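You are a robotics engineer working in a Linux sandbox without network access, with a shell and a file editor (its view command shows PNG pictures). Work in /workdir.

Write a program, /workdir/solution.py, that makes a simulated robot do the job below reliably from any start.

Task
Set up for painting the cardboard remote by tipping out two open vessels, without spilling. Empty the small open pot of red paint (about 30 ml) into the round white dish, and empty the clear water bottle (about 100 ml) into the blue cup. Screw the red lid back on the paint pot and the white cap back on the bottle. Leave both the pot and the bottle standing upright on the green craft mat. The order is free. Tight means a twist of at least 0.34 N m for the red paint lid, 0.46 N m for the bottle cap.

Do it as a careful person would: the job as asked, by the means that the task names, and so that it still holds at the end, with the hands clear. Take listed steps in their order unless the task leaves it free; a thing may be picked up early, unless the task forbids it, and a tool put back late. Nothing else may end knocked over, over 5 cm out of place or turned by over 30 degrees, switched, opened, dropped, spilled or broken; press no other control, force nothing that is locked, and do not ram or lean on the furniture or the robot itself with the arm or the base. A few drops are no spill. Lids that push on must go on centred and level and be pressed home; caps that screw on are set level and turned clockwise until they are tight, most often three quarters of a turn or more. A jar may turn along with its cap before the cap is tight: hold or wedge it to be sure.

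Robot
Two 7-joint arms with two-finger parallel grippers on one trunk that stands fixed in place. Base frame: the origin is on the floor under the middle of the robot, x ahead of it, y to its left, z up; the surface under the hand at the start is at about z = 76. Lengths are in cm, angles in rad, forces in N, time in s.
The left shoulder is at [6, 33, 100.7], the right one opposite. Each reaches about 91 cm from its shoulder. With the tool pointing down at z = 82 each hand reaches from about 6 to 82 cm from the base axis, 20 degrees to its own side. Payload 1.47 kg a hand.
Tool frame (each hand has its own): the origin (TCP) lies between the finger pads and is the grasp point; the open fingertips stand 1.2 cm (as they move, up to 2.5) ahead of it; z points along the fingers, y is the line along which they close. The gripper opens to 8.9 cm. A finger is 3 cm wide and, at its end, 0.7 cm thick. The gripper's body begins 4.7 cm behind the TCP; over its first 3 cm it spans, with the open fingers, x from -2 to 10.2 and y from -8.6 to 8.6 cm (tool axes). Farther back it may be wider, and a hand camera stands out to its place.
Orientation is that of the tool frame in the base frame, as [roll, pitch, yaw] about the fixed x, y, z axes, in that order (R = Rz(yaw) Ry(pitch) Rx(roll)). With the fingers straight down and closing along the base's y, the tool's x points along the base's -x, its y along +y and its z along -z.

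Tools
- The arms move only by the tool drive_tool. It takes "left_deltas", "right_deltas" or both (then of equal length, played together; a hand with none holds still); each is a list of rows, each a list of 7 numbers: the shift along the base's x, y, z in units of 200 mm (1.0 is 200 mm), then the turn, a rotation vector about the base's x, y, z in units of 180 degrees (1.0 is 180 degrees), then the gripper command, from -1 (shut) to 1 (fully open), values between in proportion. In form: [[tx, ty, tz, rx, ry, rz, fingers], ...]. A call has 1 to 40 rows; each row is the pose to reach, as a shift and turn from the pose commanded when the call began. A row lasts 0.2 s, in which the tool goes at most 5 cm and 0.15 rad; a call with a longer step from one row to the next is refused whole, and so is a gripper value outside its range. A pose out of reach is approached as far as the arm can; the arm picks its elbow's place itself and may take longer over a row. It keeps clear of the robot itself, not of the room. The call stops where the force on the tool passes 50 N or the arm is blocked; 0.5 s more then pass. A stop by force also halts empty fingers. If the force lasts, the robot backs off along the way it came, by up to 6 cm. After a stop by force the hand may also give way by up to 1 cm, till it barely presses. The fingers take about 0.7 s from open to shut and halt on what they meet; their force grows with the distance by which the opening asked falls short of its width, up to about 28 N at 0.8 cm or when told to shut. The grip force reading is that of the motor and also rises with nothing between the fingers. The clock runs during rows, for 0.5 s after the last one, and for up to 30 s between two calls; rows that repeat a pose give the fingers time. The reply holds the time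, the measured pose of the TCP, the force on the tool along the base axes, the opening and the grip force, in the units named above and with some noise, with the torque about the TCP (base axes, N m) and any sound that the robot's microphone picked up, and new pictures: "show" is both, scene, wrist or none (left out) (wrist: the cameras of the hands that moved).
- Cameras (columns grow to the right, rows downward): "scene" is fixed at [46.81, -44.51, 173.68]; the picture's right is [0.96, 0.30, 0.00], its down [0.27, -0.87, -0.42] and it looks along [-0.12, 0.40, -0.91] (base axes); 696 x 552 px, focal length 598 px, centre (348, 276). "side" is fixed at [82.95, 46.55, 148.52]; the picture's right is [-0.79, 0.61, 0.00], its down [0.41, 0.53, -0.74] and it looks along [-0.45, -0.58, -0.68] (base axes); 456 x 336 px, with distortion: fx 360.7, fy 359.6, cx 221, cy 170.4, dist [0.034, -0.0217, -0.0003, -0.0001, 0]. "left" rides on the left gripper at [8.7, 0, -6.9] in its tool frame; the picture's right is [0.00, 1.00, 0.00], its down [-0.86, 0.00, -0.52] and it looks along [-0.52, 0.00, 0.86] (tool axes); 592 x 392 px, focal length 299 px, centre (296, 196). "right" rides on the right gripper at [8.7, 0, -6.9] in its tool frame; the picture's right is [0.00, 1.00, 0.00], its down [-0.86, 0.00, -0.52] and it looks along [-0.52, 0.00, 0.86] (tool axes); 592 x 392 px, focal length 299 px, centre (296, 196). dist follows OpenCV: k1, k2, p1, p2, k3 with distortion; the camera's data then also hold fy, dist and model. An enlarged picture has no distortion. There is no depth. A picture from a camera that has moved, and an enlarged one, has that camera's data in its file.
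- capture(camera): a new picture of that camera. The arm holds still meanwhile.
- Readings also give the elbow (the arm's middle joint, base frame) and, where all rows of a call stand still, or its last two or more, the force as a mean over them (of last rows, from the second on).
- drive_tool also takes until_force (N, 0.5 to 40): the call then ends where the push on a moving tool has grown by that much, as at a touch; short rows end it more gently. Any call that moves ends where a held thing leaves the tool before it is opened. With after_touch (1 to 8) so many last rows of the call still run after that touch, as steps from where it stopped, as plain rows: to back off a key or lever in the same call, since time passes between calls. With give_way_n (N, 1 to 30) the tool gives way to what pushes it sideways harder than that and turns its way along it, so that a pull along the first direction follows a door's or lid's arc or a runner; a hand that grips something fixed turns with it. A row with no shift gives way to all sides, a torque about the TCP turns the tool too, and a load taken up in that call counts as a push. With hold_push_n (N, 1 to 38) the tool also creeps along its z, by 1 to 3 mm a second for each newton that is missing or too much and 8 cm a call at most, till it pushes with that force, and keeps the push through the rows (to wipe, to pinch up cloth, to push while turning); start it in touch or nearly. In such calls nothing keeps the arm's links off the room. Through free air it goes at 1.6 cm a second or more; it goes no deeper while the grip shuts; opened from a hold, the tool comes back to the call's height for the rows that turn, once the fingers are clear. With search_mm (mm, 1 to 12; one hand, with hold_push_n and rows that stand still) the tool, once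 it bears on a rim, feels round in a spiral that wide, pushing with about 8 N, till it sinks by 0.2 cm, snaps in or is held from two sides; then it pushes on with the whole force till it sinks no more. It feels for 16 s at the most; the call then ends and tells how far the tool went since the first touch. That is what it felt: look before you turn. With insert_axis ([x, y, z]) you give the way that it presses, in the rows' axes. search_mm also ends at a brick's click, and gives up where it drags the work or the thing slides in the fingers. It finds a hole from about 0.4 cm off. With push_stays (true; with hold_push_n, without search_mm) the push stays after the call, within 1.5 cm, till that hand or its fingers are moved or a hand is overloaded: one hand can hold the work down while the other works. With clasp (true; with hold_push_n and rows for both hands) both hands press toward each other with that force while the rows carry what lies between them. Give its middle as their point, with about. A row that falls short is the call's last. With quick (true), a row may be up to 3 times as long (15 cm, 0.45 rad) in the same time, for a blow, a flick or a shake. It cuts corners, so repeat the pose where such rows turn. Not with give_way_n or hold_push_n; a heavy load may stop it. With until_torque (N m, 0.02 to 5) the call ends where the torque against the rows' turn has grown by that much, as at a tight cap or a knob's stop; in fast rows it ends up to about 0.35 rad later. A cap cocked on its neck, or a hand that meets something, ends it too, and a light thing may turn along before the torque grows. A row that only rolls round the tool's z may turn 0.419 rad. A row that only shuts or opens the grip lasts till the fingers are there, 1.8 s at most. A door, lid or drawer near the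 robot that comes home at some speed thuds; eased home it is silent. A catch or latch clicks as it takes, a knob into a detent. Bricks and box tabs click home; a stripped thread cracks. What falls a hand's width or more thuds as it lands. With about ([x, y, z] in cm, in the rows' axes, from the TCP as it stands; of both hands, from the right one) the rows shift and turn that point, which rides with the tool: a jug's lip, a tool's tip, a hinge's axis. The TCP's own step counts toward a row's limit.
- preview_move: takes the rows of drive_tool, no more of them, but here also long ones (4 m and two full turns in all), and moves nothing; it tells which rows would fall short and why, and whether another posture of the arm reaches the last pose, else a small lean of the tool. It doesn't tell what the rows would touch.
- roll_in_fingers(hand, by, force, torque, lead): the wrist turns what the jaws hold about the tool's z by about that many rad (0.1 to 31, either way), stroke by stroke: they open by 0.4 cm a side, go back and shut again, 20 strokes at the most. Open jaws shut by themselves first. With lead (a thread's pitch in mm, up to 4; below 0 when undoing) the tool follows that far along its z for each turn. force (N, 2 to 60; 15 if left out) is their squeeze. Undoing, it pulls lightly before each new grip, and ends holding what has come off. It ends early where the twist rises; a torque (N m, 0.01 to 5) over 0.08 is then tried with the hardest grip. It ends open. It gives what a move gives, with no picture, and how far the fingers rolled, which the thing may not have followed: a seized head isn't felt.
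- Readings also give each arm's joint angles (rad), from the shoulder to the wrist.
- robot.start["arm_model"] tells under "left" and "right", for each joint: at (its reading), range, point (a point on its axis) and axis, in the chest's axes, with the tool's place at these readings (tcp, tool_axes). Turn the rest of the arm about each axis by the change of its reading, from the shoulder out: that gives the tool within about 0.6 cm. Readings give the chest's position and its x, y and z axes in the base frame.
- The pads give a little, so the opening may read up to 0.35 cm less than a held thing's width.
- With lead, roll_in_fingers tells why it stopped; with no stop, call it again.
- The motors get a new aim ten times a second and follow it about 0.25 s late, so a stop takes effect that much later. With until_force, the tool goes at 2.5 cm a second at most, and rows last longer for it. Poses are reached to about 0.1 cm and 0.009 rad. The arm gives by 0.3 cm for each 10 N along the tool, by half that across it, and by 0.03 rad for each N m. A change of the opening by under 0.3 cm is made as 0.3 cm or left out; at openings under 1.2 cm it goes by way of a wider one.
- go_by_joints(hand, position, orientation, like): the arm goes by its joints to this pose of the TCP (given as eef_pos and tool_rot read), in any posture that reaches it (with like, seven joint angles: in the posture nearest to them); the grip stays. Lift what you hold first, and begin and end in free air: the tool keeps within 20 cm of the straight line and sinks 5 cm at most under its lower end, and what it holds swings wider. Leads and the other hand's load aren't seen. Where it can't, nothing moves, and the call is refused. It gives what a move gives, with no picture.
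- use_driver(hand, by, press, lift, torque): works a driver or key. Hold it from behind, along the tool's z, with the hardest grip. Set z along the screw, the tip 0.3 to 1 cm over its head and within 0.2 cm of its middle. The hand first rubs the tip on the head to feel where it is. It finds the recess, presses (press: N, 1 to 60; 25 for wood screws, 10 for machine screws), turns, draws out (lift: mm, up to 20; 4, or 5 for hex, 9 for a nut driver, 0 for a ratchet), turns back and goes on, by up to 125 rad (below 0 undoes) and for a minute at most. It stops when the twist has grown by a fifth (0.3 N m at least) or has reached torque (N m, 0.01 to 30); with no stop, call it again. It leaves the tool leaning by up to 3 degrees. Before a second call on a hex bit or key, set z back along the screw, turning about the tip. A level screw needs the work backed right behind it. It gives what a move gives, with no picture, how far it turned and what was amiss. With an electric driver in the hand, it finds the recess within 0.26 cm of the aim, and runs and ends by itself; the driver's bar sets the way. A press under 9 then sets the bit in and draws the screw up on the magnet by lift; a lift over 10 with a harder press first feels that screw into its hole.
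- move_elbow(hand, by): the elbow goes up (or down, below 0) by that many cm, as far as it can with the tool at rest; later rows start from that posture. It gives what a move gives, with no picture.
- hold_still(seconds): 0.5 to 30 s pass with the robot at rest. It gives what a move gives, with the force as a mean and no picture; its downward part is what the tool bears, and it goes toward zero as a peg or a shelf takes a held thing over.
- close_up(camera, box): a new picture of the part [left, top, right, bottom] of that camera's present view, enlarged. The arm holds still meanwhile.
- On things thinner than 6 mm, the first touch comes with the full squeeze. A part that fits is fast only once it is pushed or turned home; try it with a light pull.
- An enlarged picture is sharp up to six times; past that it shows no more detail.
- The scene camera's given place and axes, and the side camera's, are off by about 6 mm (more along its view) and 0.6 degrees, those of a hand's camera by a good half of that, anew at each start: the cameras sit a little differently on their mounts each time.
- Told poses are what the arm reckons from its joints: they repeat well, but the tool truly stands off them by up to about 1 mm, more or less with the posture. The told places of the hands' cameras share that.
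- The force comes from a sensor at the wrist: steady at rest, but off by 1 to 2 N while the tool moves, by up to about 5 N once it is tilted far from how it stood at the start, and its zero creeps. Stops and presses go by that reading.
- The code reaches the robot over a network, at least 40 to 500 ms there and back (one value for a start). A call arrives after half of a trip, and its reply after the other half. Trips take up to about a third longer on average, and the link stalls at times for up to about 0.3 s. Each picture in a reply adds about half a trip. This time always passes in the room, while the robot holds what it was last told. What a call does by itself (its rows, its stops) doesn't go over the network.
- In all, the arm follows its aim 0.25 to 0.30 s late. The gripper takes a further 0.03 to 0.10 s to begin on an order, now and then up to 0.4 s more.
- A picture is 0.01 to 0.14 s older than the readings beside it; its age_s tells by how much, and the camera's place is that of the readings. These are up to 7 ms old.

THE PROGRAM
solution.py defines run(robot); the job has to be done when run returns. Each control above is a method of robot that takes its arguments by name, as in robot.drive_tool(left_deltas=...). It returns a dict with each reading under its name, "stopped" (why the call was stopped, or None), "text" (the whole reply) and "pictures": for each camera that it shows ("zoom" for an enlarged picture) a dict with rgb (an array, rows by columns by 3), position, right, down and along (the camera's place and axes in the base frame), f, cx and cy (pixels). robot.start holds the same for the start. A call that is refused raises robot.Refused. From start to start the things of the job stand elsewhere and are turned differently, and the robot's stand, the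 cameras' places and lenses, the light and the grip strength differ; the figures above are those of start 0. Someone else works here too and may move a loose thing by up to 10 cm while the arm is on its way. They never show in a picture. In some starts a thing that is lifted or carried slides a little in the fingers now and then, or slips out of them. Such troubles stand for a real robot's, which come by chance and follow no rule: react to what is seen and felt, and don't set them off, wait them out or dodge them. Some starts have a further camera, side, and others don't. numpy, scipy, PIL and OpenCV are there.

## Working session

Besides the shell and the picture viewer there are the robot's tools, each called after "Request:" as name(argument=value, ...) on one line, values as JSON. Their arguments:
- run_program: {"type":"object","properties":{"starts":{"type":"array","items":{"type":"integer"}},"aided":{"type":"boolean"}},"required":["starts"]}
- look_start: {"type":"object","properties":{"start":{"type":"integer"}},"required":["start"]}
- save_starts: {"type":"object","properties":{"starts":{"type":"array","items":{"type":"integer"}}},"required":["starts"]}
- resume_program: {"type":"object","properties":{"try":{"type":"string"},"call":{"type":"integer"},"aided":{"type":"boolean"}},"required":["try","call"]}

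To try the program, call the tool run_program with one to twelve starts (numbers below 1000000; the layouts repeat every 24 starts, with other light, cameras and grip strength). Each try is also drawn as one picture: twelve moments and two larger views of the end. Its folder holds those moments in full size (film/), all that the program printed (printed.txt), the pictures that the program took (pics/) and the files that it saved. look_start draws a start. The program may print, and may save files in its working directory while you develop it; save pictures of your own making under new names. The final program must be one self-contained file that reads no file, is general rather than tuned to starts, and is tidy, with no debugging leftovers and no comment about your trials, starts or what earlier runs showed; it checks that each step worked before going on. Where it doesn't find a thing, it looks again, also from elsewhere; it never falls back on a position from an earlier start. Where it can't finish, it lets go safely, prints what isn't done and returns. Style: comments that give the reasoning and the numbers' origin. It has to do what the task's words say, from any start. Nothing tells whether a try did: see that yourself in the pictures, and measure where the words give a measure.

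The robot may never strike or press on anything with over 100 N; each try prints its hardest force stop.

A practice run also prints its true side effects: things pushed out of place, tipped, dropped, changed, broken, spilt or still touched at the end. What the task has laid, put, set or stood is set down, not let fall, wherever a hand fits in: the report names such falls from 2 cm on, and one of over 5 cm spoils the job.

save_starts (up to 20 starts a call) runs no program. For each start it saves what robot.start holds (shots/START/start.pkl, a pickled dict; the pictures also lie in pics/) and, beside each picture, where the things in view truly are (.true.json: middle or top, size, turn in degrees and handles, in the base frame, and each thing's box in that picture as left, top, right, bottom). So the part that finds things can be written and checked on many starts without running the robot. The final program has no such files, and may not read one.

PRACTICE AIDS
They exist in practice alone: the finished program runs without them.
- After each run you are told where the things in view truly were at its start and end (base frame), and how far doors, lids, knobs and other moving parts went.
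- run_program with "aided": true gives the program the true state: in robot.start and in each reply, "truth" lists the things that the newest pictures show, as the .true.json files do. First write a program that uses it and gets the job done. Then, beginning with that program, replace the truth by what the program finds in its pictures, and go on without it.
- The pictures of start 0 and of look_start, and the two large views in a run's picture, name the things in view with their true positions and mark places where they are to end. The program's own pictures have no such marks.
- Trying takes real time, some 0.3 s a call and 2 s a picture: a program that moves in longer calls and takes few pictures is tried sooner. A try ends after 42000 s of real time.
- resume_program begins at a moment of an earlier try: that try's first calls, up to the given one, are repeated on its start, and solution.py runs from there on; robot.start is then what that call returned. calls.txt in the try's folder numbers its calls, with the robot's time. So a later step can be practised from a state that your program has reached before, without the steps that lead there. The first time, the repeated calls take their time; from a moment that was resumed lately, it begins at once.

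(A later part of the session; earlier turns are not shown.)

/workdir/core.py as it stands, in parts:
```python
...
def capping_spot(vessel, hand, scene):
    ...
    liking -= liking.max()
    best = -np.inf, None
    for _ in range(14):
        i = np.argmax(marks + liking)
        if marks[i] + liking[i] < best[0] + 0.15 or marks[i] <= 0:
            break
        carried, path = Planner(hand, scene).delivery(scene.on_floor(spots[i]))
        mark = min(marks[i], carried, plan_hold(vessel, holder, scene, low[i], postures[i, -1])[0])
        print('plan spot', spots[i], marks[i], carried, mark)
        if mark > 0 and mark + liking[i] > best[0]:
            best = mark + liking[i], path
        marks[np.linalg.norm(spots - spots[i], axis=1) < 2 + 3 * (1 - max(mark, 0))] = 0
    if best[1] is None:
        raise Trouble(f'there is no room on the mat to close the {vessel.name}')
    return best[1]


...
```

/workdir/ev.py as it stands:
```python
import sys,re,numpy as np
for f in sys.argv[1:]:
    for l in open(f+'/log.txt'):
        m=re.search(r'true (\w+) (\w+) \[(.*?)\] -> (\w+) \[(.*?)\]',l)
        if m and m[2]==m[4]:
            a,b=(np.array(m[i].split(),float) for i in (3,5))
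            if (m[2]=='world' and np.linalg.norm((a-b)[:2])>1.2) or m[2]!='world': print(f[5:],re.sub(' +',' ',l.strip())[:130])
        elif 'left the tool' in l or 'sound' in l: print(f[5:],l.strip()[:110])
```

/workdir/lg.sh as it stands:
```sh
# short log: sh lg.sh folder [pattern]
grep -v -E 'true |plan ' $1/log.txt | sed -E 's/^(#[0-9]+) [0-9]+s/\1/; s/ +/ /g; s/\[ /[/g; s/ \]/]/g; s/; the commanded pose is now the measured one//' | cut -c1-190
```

Request:
run_program(starts=[34,35,36,37,38,39,40,41,42,43,44,45], aided=true)

```text
start 34: the program ran to its end; ended at 444 s after 228 calls; force stops 0; side effects: none; picture: runs/022_start34/film.png
truly, at the start (base frame, cm): red paint pot middle [47.3, 26.5, 78.7], turned 20.0 degrees; mixing dish middle [49.0, 4.3, 77.5], turned -90.0 degrees; green craft mat top [66.4, 0.7, 76.3], turned -95.0 degrees; water bottle middle [33.7, -16.6, 84.4], turned 145.0 degrees; brush water cup middle [38.1, 2.3, 80.3], turned 7.0 degrees; red paint lid middle [35.3, 18.5, 76.6], turned -95.0 degrees; bottle cap middle [54.8, -23.4, 76.8], turned -95.0 degrees
truly, at the end (base frame, cm): red paint pot middle [60.0, 9.8, 79.0], turned -30.0 degrees; mixing dish middle [49.0, 4.3, 77.5], turned -90.0 degrees; green craft mat top [66.4, 0.7, 76.3], turned -95.0 degrees; water bottle middle [60.8, -8.2, 84.7], turned 65.0 degrees; brush water cup middle [38.1, 2.3, 80.3], turned 7.0 degrees; bottle cap middle [60.8, -8.2, 92.7], turned 155.0 degrees; open glue tube middle [53.2, -48.7, 76.3], turned 154.0 degrees

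start 35: the program ran to its end; ended at 469 s after 236 calls; force stops 0; side effects: none; picture: runs/022_start35/film.png
truly, at the start (base frame, cm): red paint pot middle [40.6, 19.4, 78.7], turned 0.0 degrees; mixing dish middle [43.3, 0.3, 77.5], turned 6.0 degrees; green craft mat top [61.6, -7.9, 76.3], turned -96.0 degrees; water bottle middle [39.5, -51.4, 84.4], turned 10.0 degrees; brush water cup middle [26.8, -11.7, 80.3], turned 20.0 degrees; bottle cap middle [49.7, -31.8, 76.8], turned -96.0 degrees; red paint lid middle [30.7, 10.3, 76.6], turned -96.0 degrees; remote shell middle [56.0, -52.1, 77.7], turned -74.0 degrees; cover panel middle [53.5, -52.3, 76.1], turned -75.0 degrees
truly, at the end (base frame, cm): red paint pot middle [55.8, 1.2, 79.0], turned -36.0 degrees; mixing dish middle [43.3, 0.3, 77.5], turned 6.0 degrees; green craft mat top [61.6, -7.9, 76.3], turned -96.0 degrees; water bottle middle [54.3, -17.6, 84.7], turned -27.0 degrees; brush water cup middle [26.8, -11.7, 80.3], turned 20.0 degrees; bottle cap middle [54.3, -17.6, 92.7], turned 150.0 degrees
truly, parts that move: glue timer dial turns from 0 (shut) to 355 (open) degrees: 0 at the start, 0 to 0 on the way, 0 at the end

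start 36: the program ran to its end; ended at 229 s after 95 calls; force stops 0; side effects: red paint is still touched; picture: runs/022_start36/film.png
truly, at the start (base frame, cm): red paint pot middle [42.4, 28.6, 78.7], turned 91.0 degrees; mixing dish middle [32.4, 31.5, 77.5], turned 86.0 degrees; green craft mat top [62.4, 8.2, 76.3], turned -87.0 degrees; water bottle middle [37.0, -15.4, 84.4], turned -75.0 degrees; brush water cup middle [33.2, -3.6, 80.3], turned -62.0 degrees; card offcut middle [55.3, 29.2, 76.5], turned 43.0 degrees; red paint lid middle [29.0, 21.2, 76.6], turned -87.0 degrees; card offcut middle [53.9, 33.2, 76.5], turned -62.0 degrees; scrap tray middle [58.5, 31.5, 77.5], turned -87.0 degrees; card offcut middle [57.2, 32.6, 76.5], turned -107.0 degrees; card offcut middle [59.4, 29.2, 76.5], turned -17.0 degrees; card offcut middle [60.5, 34.0, 76.5], turned 13.0 degrees; card offcut middle [62.3, 31.2, 76.5], turned 128.0 degrees; bottle cap middle [54.4, -17.3, 76.8], turned -87.0 degrees; green craft mat middle [62.4, 8.2, 76.1], turned -88.0 degrees; sanding block middle [72.9, 33.4, 77.5], turned -82.0 degrees
truly, at the end (base frame, cm): red paint pot middle [42.2, 28.6, 79.4], turned 62.0 degrees; mixing dish middle [32.4, 31.5, 77.5], turned 86.0 degrees; green craft mat top [62.4, 8.2, 76.3], turned -87.0 degrees; water bottle middle [37.0, -15.4, 84.4], turned -75.0 degrees; brush water cup middle [33.2, -3.6, 80.3], turned -62.0 degrees; card offcut middle [53.9, 33.2, 76.5], turned -62.0 degrees; card offcut middle [55.3, 29.2, 76.5], turned 43.0 degrees; red paint lid middle [29.0, 21.2, 76.6], turned -87.0 degrees; card offcut middle [57.2, 32.6, 76.5], turned -107.0 degrees; scrap tray middle [58.5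, 31.5, 77.5], turned -87.0 degrees; card offcut middle [59.4, 29.2, 76.5], turned -17.0 degrees; card offcut middle [60.5, 34.0, 76.5], turned 13.0 degrees; card offcut middle [62.3, 31.2, 76.5], turned 128.0 degrees; green craft mat middle [62.4, 8.2, 76.1], turned -88.0 degrees; sanding block middle [72.9, 33.4, 77.5], turned -82.0 degrees; pencil middle [76.0, 15.0, 76.4], turned -85.0 degrees

start 37: the program ran to its end; ended at 505 s after 266 calls; force stops 0; side effects: none; picture: runs/022_start37/film.png
truly, at the start (base frame, cm): red paint pot middle [26.4, 29.3, 78.7], turned 115.0 degrees; mixing dish middle [37.5, 18.6, 77.5], turned 97.0 degrees; green craft mat top [58.7, 2.5, 76.3], turned 91.0 degrees; water bottle middle [36.3, 0.6, 84.4], turned -107.0 degrees; brush water cup middle [26.4, -4.3, 80.3], turned -88.0 degrees; red paint lid middle [27.4, 16.9, 76.6], turned -83.0 degrees; card offcut middle [53.1, 26.5, 76.5], turned 47.0 degrees; bottle cap middle [55.0, -20.0, 76.8], turned -83.0 degrees; card offcut middle [51.5, 30.4, 76.5], turned -58.0 degrees
truly, at the end (base frame, cm): red paint pot middle [56.7, 12.5, 79.0], turned 87.0 degrees; mixing dish middle [37.5, 18.6, 77.5], turned 97.0 degrees; green craft mat top [58.7, 2.5, 76.3], turned 91.0 degrees; water bottle middle [63.3, -7.3, 84.7], turned 133.0 degrees; brush water cup middle [23.8, -5.1, 80.3], turned -99.0 degrees; bottle cap middle [63.3, -7.3, 92.7], turned -176.0 degrees; card offcut middle [51.5, 30.4, 76.5], turned -58.0 degrees; card offcut middle [53.1, 26.5, 76.5], turned 47.0 degrees; card offcut middle [54.8, 30.0, 76.5], turned -103.0 degrees; scrap tray middle [56.1, 29.0, 77.5], turned -83.0 degrees; red paint lid middle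 [56.7, 12.5, 81.5], turned 108.0 degrees; card offcut middle [57.2, 26.7, 76.5], turned -13.0 degrees; card offcut middle [58.0, 31.6, 76.5], turned 17.0 degrees; card offcut middle [60.0, 28.9, 76.5], turned 132.0 degrees

start 38: the program ran to its end; ended at 522 s after 224 calls; force stops 0; side effects: none; picture: runs/022_start38/film.png
truly, at the start (base frame, cm): red paint pot middle [46.0, 17.0, 78.7], turned -48.0 degrees; mixing dish middle [31.0, 4.1, 77.5], turned -17.0 degrees; green craft mat top [62.8, -5.3, 76.3], turned -97.0 degrees; water bottle middle [34.1, -37.3, 84.4], turned 36.0 degrees; brush water cup middle [28.5, -10.0, 80.3], turned 82.0 degrees; red paint lid middle [32.3, 13.5, 76.6], turned -97.0 degrees; bottle cap middle [50.3, -29.0, 76.8], turned -97.0 degrees; card offcut middle [59.6, 16.7, 76.5], turned 33.0 degrees; card offcut middle [59.0, 20.9, 76.5], turned -72.0 degrees; remote shell middle [56.2, -49.4, 77.7], turned -75.0 degrees
truly, at the end (base frame, cm): red paint pot middle [56.7, 3.5, 79.0], turned -84.0 degrees; mixing dish middle [31.0, 4.1, 77.5], turned -17.0 degrees; green craft mat top [62.8, -5.3, 76.3], turned -97.0 degrees; water bottle middle [55.1, -13.8, 84.7], turned -36.0 degrees; brush water cup middle [28.5, -10.0, 80.3], turned 82.0 degrees; bottle cap middle [55.1, -13.8, 92.7], turned 133.0 degrees

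start 39: the program ran to its end; ended at 556 s after 227 calls; force stops 0; side effects: none; picture: runs/022_start39/film.png
truly, at the start (base frame, cm): red paint pot middle [29.8, 29.9, 78.7], turned -126.0 degrees; mixing dish middle [39.3, 3.0, 77.5], turned 98.0 degrees; green craft mat top [60.1, 0.9, 76.3], turned -74.0 degrees; water bottle middle [44.4, -35.2, 84.4], turned -180.0 degrees; brush water cup middle [40.7, -10.1, 80.3], turned -98.0 degrees; bottle cap middle [56.1, -19.9, 76.8], turned -83.0 degrees; red paint lid middle [28.4, 17.0, 76.6], turned -83.0 degrees; open glue tube middle [59.7, -45.1, 76.3], turned 165.0 degrees; cover panel middle [64.2, -39.1, 76.1], turned -62.0 degrees; remote shell middle [66.7, -38.3, 77.7], turned -61.0 degrees; card offcut middle [54.2, 26.6, 76.5], turned 47.0 degrees
truly, at the end (base frame, cm): red paint pot middle [51.0, 10.9, 79.0], turned -163.0 degrees; mixing dish middle [39.3, 3.0, 77.5], turned 98.0 degrees; green craft mat top [60.1, 0.9, 76.3], turned -74.0 degrees; water bottle middle [55.0, -4.4, 84.7], turned 124.0 degrees; brush water cup middle [40.7, -10.1, 80.3], turned -98.0 degrees; bottle cap middle [55.0, -4.4, 92.7], turned 139.0 degrees; card offcut middle [52.6, 30.5, 76.5], turned -58.0 degrees; red paint lid middle [51.0, 10.9, 81.5], turned 46.0 degrees; card offcut middle [54.2, 26.6, 76.5], turned 47.0 degrees; card offcut middle [55.9, 30.1, 76.5], turned -103.0 degrees; scrap tray middle [57.2, 29.1, 77.5], turned -83.0 degrees; card offcut middle [58.3, 26.8, 76.5], turned -13.0 degrees; card offcut middle [59.1, 31.7, 76.5], turned 17.0 degrees; card offcut middle [61.0, 29.0, 76.5], turned 132.0 degrees

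start 40: the program ran to its end; ended at 588 s after 278 calls; force stops 0; side effects: none; picture: runs/022_start40/film.png
truly, at the start (base frame, cm): red paint pot middle [38.3, 21.7, 78.7], turned -110.0 degrees; mixing dish middle [42.0, -3.9, 77.5], turned -175.0 degrees; green craft mat top [65.6, -7.9, 76.3], turned -96.0 degrees; water bottle middle [45.6, -29.3, 84.4], turned 165.0 degrees; brush water cup middle [38.6, -17.1, 80.3], turned -146.0 degrees; red paint lid middle [34.7, 10.2, 76.6], turned -96.0 degrees; bottle cap middle [53.8, -31.8, 76.8], turned -96.0 degrees; card offcut middle [61.9, 14.0, 76.5], turned 34.0 degrees; card offcut middle [61.2, 18.2, 76.5], turned -71.0 degrees; card offcut middle [64.3, 17.1, 76.5], turned -116.0 degrees; scrap tray middle [65.4, 15.8, 77.5], turned -96.0 degrees; card offcut middle [66.0, 13.3, 76.5], turned -26.0 degrees
truly, at the end (base frame, cm): red paint pot middle [59.1, -2.9, 79.0], turned -167.0 degrees; mixing dish middle [42.0, -3.9, 77.5], turned -175.0 degrees; green craft mat top [65.7, -7.9, 76.3], turned -96.0 degrees; water bottle middle [58.3, -17.7, 84.7], turned 116.0 degrees; brush water cup middle [38.6, -17.1, 80.3], turned -146.0 degrees; bottle cap middle [58.3, -17.7, 92.7], turned 147.0 degrees

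start 41: the program ran to its end; ended at 530 s after 228 calls; force stops 0; side effects: none; picture: runs/022_start41/film.png
truly, at the start (base frame, cm): red paint pot middle [52.5, 27.9, 78.7], turned 136.0 degrees; mixing dish middle [49.0, 14.3, 77.5], turned 177.0 degrees; green craft mat top [69.9, 3.7, 76.3], turned -92.0 degrees; water bottle middle [38.8, -5.1, 84.4], turned 95.0 degrees; brush water cup middle [50.8, -5.2, 80.3], turned 117.0 degrees; red paint lid middle [37.8, 19.5, 76.6], turned -92.0 degrees; bottle cap middle [59.8, -21.1, 76.8], turned -92.0 degrees; card offcut middle [64.7, 25.2, 76.5], turned 38.0 degrees
truly, at the end (base frame, cm): red paint pot middle [64.1, 14.6, 79.0], turned 95.0 degrees; mixing dish middle [49.0, 14.3, 77.5], turned 177.0 degrees; green craft mat top [69.9, 3.7, 76.3], turned -92.0 degrees; water bottle middle [63.1, -6.2, 84.7], turned 12.0 degrees; brush water cup middle [50.8, -5.2, 80.3], turned 117.0 degrees; bottle cap middle [63.1, -6.2, 92.7], turned 141.0 degrees

start 42: the program ran to its end; ended at 454 s after 226 calls; force stops 0; side effects: none; picture: runs/022_start42/film.png
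truly, at the start (base frame, cm): red paint pot middle [46.7, 28.0, 78.7], turned 126.0 degrees; mixing dish middle [48.6, -11.3, 77.5], turned 7.0 degrees; green craft mat top [65.4, -1.8, 76.3], turned -92.0 degrees; water bottle middle [44.2, -35.7, 84.4], turned 49.0 degrees; brush water cup middle [36.3, -16.1, 80.3], turned 79.0 degrees; bottle cap middle [55.1, -26.4, 76.8], turned -92.0 degrees; red paint lid middle [33.4, 14.3, 76.6], turned -92.0 degrees
truly, at the end (base frame, cm): red paint pot middle [58.5, 6.4, 79.0], turned 67.0 degrees; mixing dish middle [48.6, -11.3, 77.5], turned 7.0 degrees; green craft mat top [65.4, -1.8, 76.3], turned -92.0 degrees; water bottle middle [59.0, -11.5, 84.7], turned 7.0 degrees; brush water cup middle [36.3, -16.1, 80.3], turned 79.0 degrees; bottle cap middle [59.0, -11.5, 92.7], turned 158.0 degrees; card offcut middle [59.3, 23.9, 76.5], turned -67.0 degrees
truly, parts that move: glue timer dial turns from 0 (shut) to 355 (open) degrees: 0 at the start, 0 to 0 on the way, 0 at the end

start 43: the program ran to its end; ended at 511 s after 264 calls; force stops 0; side effects: none; picture: runs/022_start43/film.png
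truly, at the start (base frame, cm): red paint pot middle [32.2, 27.7, 78.7], turned 178.0 degrees; mixing dish middle [45.5, 28.8, 77.5], turned -63.0 degrees; green craft mat top [58.6, 0.5, 76.3], turned 102.0 degrees; water bottle middle [39.4, -22.7, 84.4], turned 172.0 degrees; brush water cup middle [35.1, -8.8, 80.3], turned 54.0 degrees; red paint lid middle [30.9, 19.3, 76.6], turned -88.0 degrees; card offcut middle [57.4, 26.5, 76.5], turned 42.0 degrees; card offcut middle [56.2, 30.6, 76.5], turned -63.0 degrees; card offcut middle [59.4, 29.9, 76.5], turned -108.0 degrees; scrap tray middle [60.7, 28.7, 77.5], turned -88.0 degrees; card offcut middle [61.5, 26.4, 76.5], turned -18.0 degrees; card offcut middle [62.8, 31.2, 76.5], turned 12.0 degrees; card offcut middle [64.5, 28.4, 76.5], turned 127.0 degrees; bottle cap middle [55.2, -20.0, 76.8], turned -88.0 degrees; green craft mat middle [58.6, 0.5, 76.1], turned 101.0 degrees
truly, at the end (base frame, cm): red paint pot middle [57.0, 11.3, 79.0], turned 147.0 degrees; mixing dish middle [45.5, 28.8, 77.5], turned -63.0 degrees; green craft mat top [58.9, 0.3, 76.3], turned 102.0 degrees; water bottle middle [53.6, -5.2, 84.7], turned 120.0 degrees; brush water cup middle [35.1, -8.8, 80.3], turned 54.0 degrees; bottle cap middle [53.6, -5.2, 92.7], turned 138.0 degrees; card offcut middle [56.2, 30.6, 76.5], turned -63.0 degrees; card offcut middle [57.4, 26.5, 76.5], turned 42.0 degrees; red paint lid middle [57.0, 11.3, 81.5], turned 86.0 degrees; card offcut middle [59.4, 29.9, 76.5], turned -108.0 degrees; scrap tray middle [60.7, 28.7, 77.5], turned -88.0 degrees

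start 44: the program ran to its end; ended at 548 s after 281 calls; force stops 0; side effects: none; picture: runs/022_start44/film.png
truly, at the start (base frame, cm): red paint pot middle [45.1, 26.3, 78.7], turned -95.0 degrees; mixing dish middle [26.2, -4.3, 77.5], turned -19.0 degrees; green craft mat top [53.4, 2.9, 76.3], turned 8.0 degrees; water bottle middle [41.3, -15.2, 84.4], turned 164.0 degrees; brush water cup middle [28.1, -18.0, 80.3], turned -89.0 degrees; bottle cap middle [52.0, -23.4, 76.8], turned -90.0 degrees; red paint lid middle [29.1, 16.7, 76.6], turned -90.0 degrees; remote shell middle [60.2, -43.0, 77.7], turned -69.0 degrees; cover panel middle [57.7, -43.4, 76.1], turned -69.0 degrees; open glue tube middle [52.4, -48.8, 76.3], turned 158.0 degrees
truly, at the end (base frame, cm): red paint pot middle [50.4, 9.4, 79.0], turned 122.0 degrees; mixing dish middle [26.2, -4.3, 77.5], turned -19.0 degrees; green craft mat top [53.4, 2.9, 76.3], turned 8.0 degrees; water bottle middle [42.7, -3.9, 84.7], turned 130.0 degrees; brush water cup middle [25.9, -18.6, 80.3], turned -112.0 degrees; bottle cap middle [42.7, -3.9, 92.7], turned 145.0 degrees; red paint lid middle [50.4, 9.4, 81.5], turned 57.0 degrees; card offcut middle [54.8, 27.1, 76.5], turned -65.0 degrees; card offcut middle [55.8, 23.0, 76.5], turned 40.0 degrees; card offcut middle [58.0, 26.3, 76.5], turned -110.0 degrees; scrap tray middle [59.2, 25.1, 77.5], turned -90.0 degrees; open glue tube middle [52.4, -48.8, 76.3], turned 158.0 degrees; remote shell middle [60.2, -43.0, 77.7], turned -69.0 degrees

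start 45: the program ran to its end; ended at 1276 s after 465 calls; force stops 0; side effects: water bottle tipped; picture: runs/022_start45/film.png
truly, at the start (base frame, cm): red paint pot middle [55.8, 25.1, 78.7], turned 49.0 degrees; mixing dish middle [38.0, 3.9, 77.5], turned 174.0 degrees; green craft mat top [70.4, -2.9, 76.3], turned -95.0 degrees; water bottle middle [32.9, -44.0, 84.4], turned 149.0 degrees; brush water cup middle [39.1, -19.2, 80.3], turned -13.0 degrees; red paint lid middle [39.3, 14.9, 76.6], turned -95.0 degrees; card offcut middle [66.5, 18.9, 76.5], turned 35.0 degrees; card offcut middle [65.7, 23.1, 76.5], turned -70.0 degrees; green craft mat middle [70.4, -2.9, 76.1], turned -97.0 degrees; card offcut middle [70.5, 18.3, 76.5], turned -25.0 degrees
truly, at the end (base frame, cm): red paint pot middle [63.7, 5.5, 79.0], turned 18.0 degrees; mixing dish middle [38.0, 3.9, 77.5], turned 174.0 degrees; green craft mat top [70.4, -2.9, 76.3], turned -95.0 degrees; water bottle middle [78.7, -8.5, 79.5], turned -29.0 degrees; brush water cup middle [39.1, -19.2, 80.3], turned -13.0 degrees; bottle cap middle [58.7, -27.0, 76.8], turned -95.0 degrees
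```

```bash
cd /workdir; python ev.py runs/022* | cut -c1-125; for d in runs/022*; do echo $d $(grep -E ' depth' $d/log.txt | awk '{print $4}') '|' $(grep snug $d/log.txt | awk '{print $4}'); grep -E 'Looking|SLID|changed|certain' $d/log.txt | cut -c1-140 | uniq -f2 | head -6; done
```

```text
022_start34 #84 1624s true lid left [-0.02 0.09 1.9 ] -> left [-0.16 -0.12 1.78] tilt 1 yaw 19.00
022_start34 #174 2452s true cap right [-0.07 0.05 1.77] -> right [0.02 0.1 1.52] tilt 1 yaw -95.00
022_start34 #212 2703s true cap world [59.8 -8.7 92.8] -> world [60.9 -8.1 92.7] tilt 0 yaw 155.00
022_start36 #32 191s true pot right [0.13 0.02 0.32] -> right [-2.33 0. 2.31] tilt 1 yaw 101.00
022_start36 #53 343s true pot world [32.5 21.2 84.1] -> world [30.3 28.8 84.5] tilt 36 yaw 63.00
022_start36 #54 639s true pot world [30.3 28.8 84.5] -> world [29.6 30.7 83.9] tilt 60 yaw 33.00
022_start36 #55 1019s true pot world [29.6 30.7 83.9] -> world [30.2 31.8 83.8] tilt 88 yaw 68.00
022_start36 #56 1383s true pot world [30.2 31.8 83.8] -> world [32.1 31.6 87.4] tilt 122 yaw 143.00
022_start36 #59 1517s true pot world [32.8 31.3 90.4] -> world [30.4 26.1 84. ] tilt 23 yaw 80.00
022_start36 #60 1531s true pot world [30.4 26.1 84. ] -> world [32.6 21.1 84.1] tilt 2 yaw 95.00
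022_start36 #66 1599s true pot world [32.6 21.1 84.1] -> world [57.7 19.3 86. ] tilt 2 yaw 65.00
022_start36 #69 1640s true pot world [57.6 19.3 79.7] -> world [42.2 28.6 85.9] tilt 1 yaw 62.00
022_start37 #84 1634s true lid left [0.05 0.14 1.91] -> left [-0.05 -0.1 1.99] tilt 1 yaw 80.00
022_start37 #131 1894s true cup world [26.4 -4.3 80.3] -> world [23.8 -5.1 80.3] tilt 0 yaw -99.00
022_start39 #142 2319s true bottle right [ 0.34 -0.09 0.51] -> right [0.45 0.18 0.52] tilt 109 yaw -19.00
022_start39 #146 2431s true bottle right [0.45 0.18 0.52] -> right [ 0.39 -0.11 0.48] tilt 0 yaw -150.00
022_start39 #151 2494s true bottle right [ 0.39 -0.11 0.48] -> right [ 0.02 -0. 0.16] tilt 1 yaw -155.00
022_start43 #188 2480s true cap right [0.17 0.06 1.84] -> right [-0.02 -0.12 1.81] tilt 0 yaw 156.00
022_start44 #144 1934s true cup world [ 28.1 -18. 80.3] -> world [ 25.9 -18.6 80.3] tilt 0 yaw -112.00
022_start45 #47 1447s true pot left [ 0.06 -0.01 0.33] -> left [-0.29 -0.05 -0.17] tilt 32 yaw 8.00
022_start45 #54 1508s true pot left [-0.29 -0.05 -0.17] -> left [-0.6 0.04 -0.48] tilt 8 yaw 90.00
022_start45 #152 2441s    STOP stopped in row 8 (right hand): the held thing left the tool; the commanded pose is now the 
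022_start45 #153 2446s true bottle world [75.4 -6.6 79.4] -> world [78.7 -8.5 79.5] tilt 90 yaw -29.00
022_start45 #203 2785s true pot left [ 0.13 -0.01 0.06] -> left [-1.77 -0.01 1.11] tilt 5 yaw 17.00
022_start45 #203 2785s true lid left [ 2.08 0.13 -1.34] -> left [ 0.03 0.11 -0.49] tilt 5 yaw 54.00
runs/022_start34 0.59 1.16 | 0.87 1.43
runs/022_start35 -0.03 0.01 0.02 0.54 0.97 | 0.81 1.23
runs/022_start36 |
#33 192s SLID
#68 1624s Looking again: the pot found nothing to stand on.
runs/022_start37 0.49 0.95 | 0.71 1.24
#136 1902s changed cup True bottle 18.3 pot 0.3 cup 0.8 dish 0.5 cap 0.5
runs/022_start38 0.56 0.94 | 0.83 1.21
runs/022_start39 0.56 0.93 | 0.80 1.24
#53 1520s SLID
runs/022_start40 0.50 -0.01 0.02 0.94 | 0.75 1.20
#100 1763s Looking again: the right hand did not get through: it fell short.
runs/022_start41 0.53 0.91 | 0.82 1.21
runs/022_start42 0.53 0.92 | 0.83 1.25
runs/022_start43 -0.02 0.50 0.97 | 0.69 1.23
runs/022_start44 0.55 0.94 | 0.75 1.23
#37 175s changed dish True lid 3.1 cup 0.3 bottle 0.4 pot 26.7 cap 0.5 dish 0.0
#72 1508s changed lid True lid 0.3 cup 0.4 bottle 0.4 pot 0.1 cap 0.5 dish 0.1
#149 1941s changed cup True cup 0.2 bottle 18.9 pot 0.1 cap 0.5 dish 0.1
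runs/022_start45 0.59 | 0.84
#53 1480s SLID
#152 2441s Looking again: the bottle slipped out of the right hand.
#209 2832s Looking again: the bottle was not found.
```

```bash
cd /workdir && cat > lr.sh <<'E'
# log range: sh lr.sh folder from to
awk -v a=$2 -v b=$3 '{n=substr($1,2)+0} n>=a&&n<=b' $1/log.txt | sed -E 's/^(#[0-9]+) [0-9]+s/\1/; s/ +/ /g; s/\[ /[/g; s/ \]/]/g; s/; the commanded pose is now the measured one//' | grep -v 'plan spot' | cut -c1-150
E
sh lr.sh runs/022_start36 29 68 | grep -v 'true pot world'; echo; sh lr.sh runs/022_start45 30 58;  sh lr.sh runs/022_start45 122 153; echo; sh lr.sh runs/022_start39 30 57 | grep -E 'hand|true'; echo;  sh lr.sh runs/022_start37 116 137; echo;  sh lr.sh runs/022_start44 130 149
```

```text
#31 in hand pot [-0.08 -0.08 0.] 0.78
#31 plan pour 0.99 heads 120.00 130.00
#32 true pot right [0.13 0.02 0.32] -> right [-2.33 0. 2.31] tilt 1 yaw 101.00
#33 in hand pot [-1.68 0. 1.2] 0.66 0.10
#33 SLID
#37 wanted dish 0.98 3.26 0.98
#37 plan pour 0.83 heads 130.00 130.00
#38 true pot right [-2.33 0. 2.31] -> world [32.4 21.4 81.8] tilt 4 yaw 100.00
#39 in hand pot [-1.84 0. 1.52] 0.79 0.43
#39 SLID
#43 wanted dish 1.01 3.16 1.01
#43 plan pour 0.83 heads 130.00 130.00
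#45 in hand pot [-0.8 0. 0.48] 0.80 0.78
#49 wanted dish 1.04 3.04 1.04
#63 lighter 0.53
#64 red 0.06
#65 in hand pot [-0.96 0. 0.32] 0.82 0.55
#65 SLID
#68 Looking again: the pot found nothing to stand on.

#30 true pot world [55.8 25.1 78.7] -> left [0.06 -0.01 0.33] tilt 0 yaw 49.00
#31 in hand pot [0. -0.08 -0.08] 0.75
#31 plan pour 0.97 heads -80.00 -145.00
#33 in hand pot [-1.28 0.08 0.88] 0.73 0.73
#37 wanted dish 0.91 2.95 0.91
#47 true pot left [0.06 -0.01 0.33] -> left [-0.29 -0.05 -0.17] tilt 32 yaw 8.00
#51 lighter 0.47
#52 red 0.06
#53 in hand pot [-0.48 0. -0.08] 0.67 0.23
#53 SLID
#54 true pot left [-0.29 -0.05 -0.17] -> left [-0.6 0.04 -0.48] tilt 8 yaw 90.00
#57 true pot left [-0.6 0.04 -0.48] -> world [64.1 9.6 79.] tilt 0 yaw 90.00
#123 wanted bottle 0.90 2.19 0.90
#128 wanted bottle 0.83 2.10 0.83
#130 true bottle world [32.9 -44. 84.4] -> right [0.29 0.02 0.54] tilt 0 yaw 150.00
#131 in hand bottle [-0.08 -0.16 0.56] 0.72
#131 plan pour 0.98 heads 60.00 100.00
#133 in hand bottle [0. 0. -0.08] 0.66 0.66
#137 wanted cup 1.06 2.19 1.06
#149 lighter 1.27
#150 in hand bottle [0. 0.08 -0.24] 0.57 0.50
#152 true bottle right [0.29 0.02 0.54] -> world [75.4 -6.6 79.4] tilt 91 yaw -27.00
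#152 STOP stopped in row 8 (right hand): the held thing left the tool
#152 heard: thud
#152 Looking again: the bottle slipped out of the right hand.
#153 true bottle world [75.4 -6.6 79.4] -> world [78.7 -8.5 79.5] tilt 90 yaw -29.00

#30 true pot world [29.8 29.9 78.7] -> left [0.06 0.01 0.28] tilt 1 yaw -124.00
#31 in hand pot [-1.44 -0.4 1.52] 0.73
#33 in hand pot [0. 0. 0.] 0.73 0.73
#53 in hand pot [1.36 0. -0.64] 0.66 0.35
#57 true pot left [0.06 0.01 0.28] -> world [51.1 10.6 79.] tilt 0 yaw -85.00

#117 plan pour 0.95 heads 140.00 160.00
#122 wanted bottle 1.09 2.66 1.09
#127 wanted bottle 1.08 3.16 1.08
#129 true bottle world [36.3 0.6 84.4] -> right [0.46 -0.06 1.04] tilt 0 yaw -107.00
#130 in hand bottle [-0.16 0.4 0.96] 0.61
#130 plan pour 0.99 heads 140.00 160.00
#131 true cup world [26.4 -4.3 80.3] -> world [23.8 -5.1 80.3] tilt 0 yaw -99.00
#132 in hand bottle [0. 0.08 -0.16] 0.59 0.58
#136 wanted cup 0.15 1.70 0.93
#136 changed cup True bottle 18.3 pot 0.3 cup 0.8 dish 0.5 cap 0.5
#136 plan pour 0.87 heads 160.00 160.00

#130 plan pour 0.93 heads 100.00 160.00
#135 wanted bottle 1.12 3.15 1.12
#140 wanted bottle 0.92 3.18 0.92
#142 true bottle world [41.3 -15.2 84.4] -> right [0.37 0.05 0.91] tilt 0 yaw 167.00
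#143 in hand bottle [-0.32 -0.16 1.12] 0.61
#143 plan pour 0.97 heads 100.00 160.00
#144 true cup world [28.1 -18. 80.3] -> world [25.9 -18.6 80.3] tilt 0 yaw -112.00
#145 in hand bottle [-0.08 0. 0.] 0.69 0.69
#149 wanted cup 0.58 2.05 0.94
#149 changed cup True cup 0.2 bottle 18.9 pot 0.1 cap 0.5 dish 0.1
#149 plan pour 0.19 heads 160.00 160.00
```

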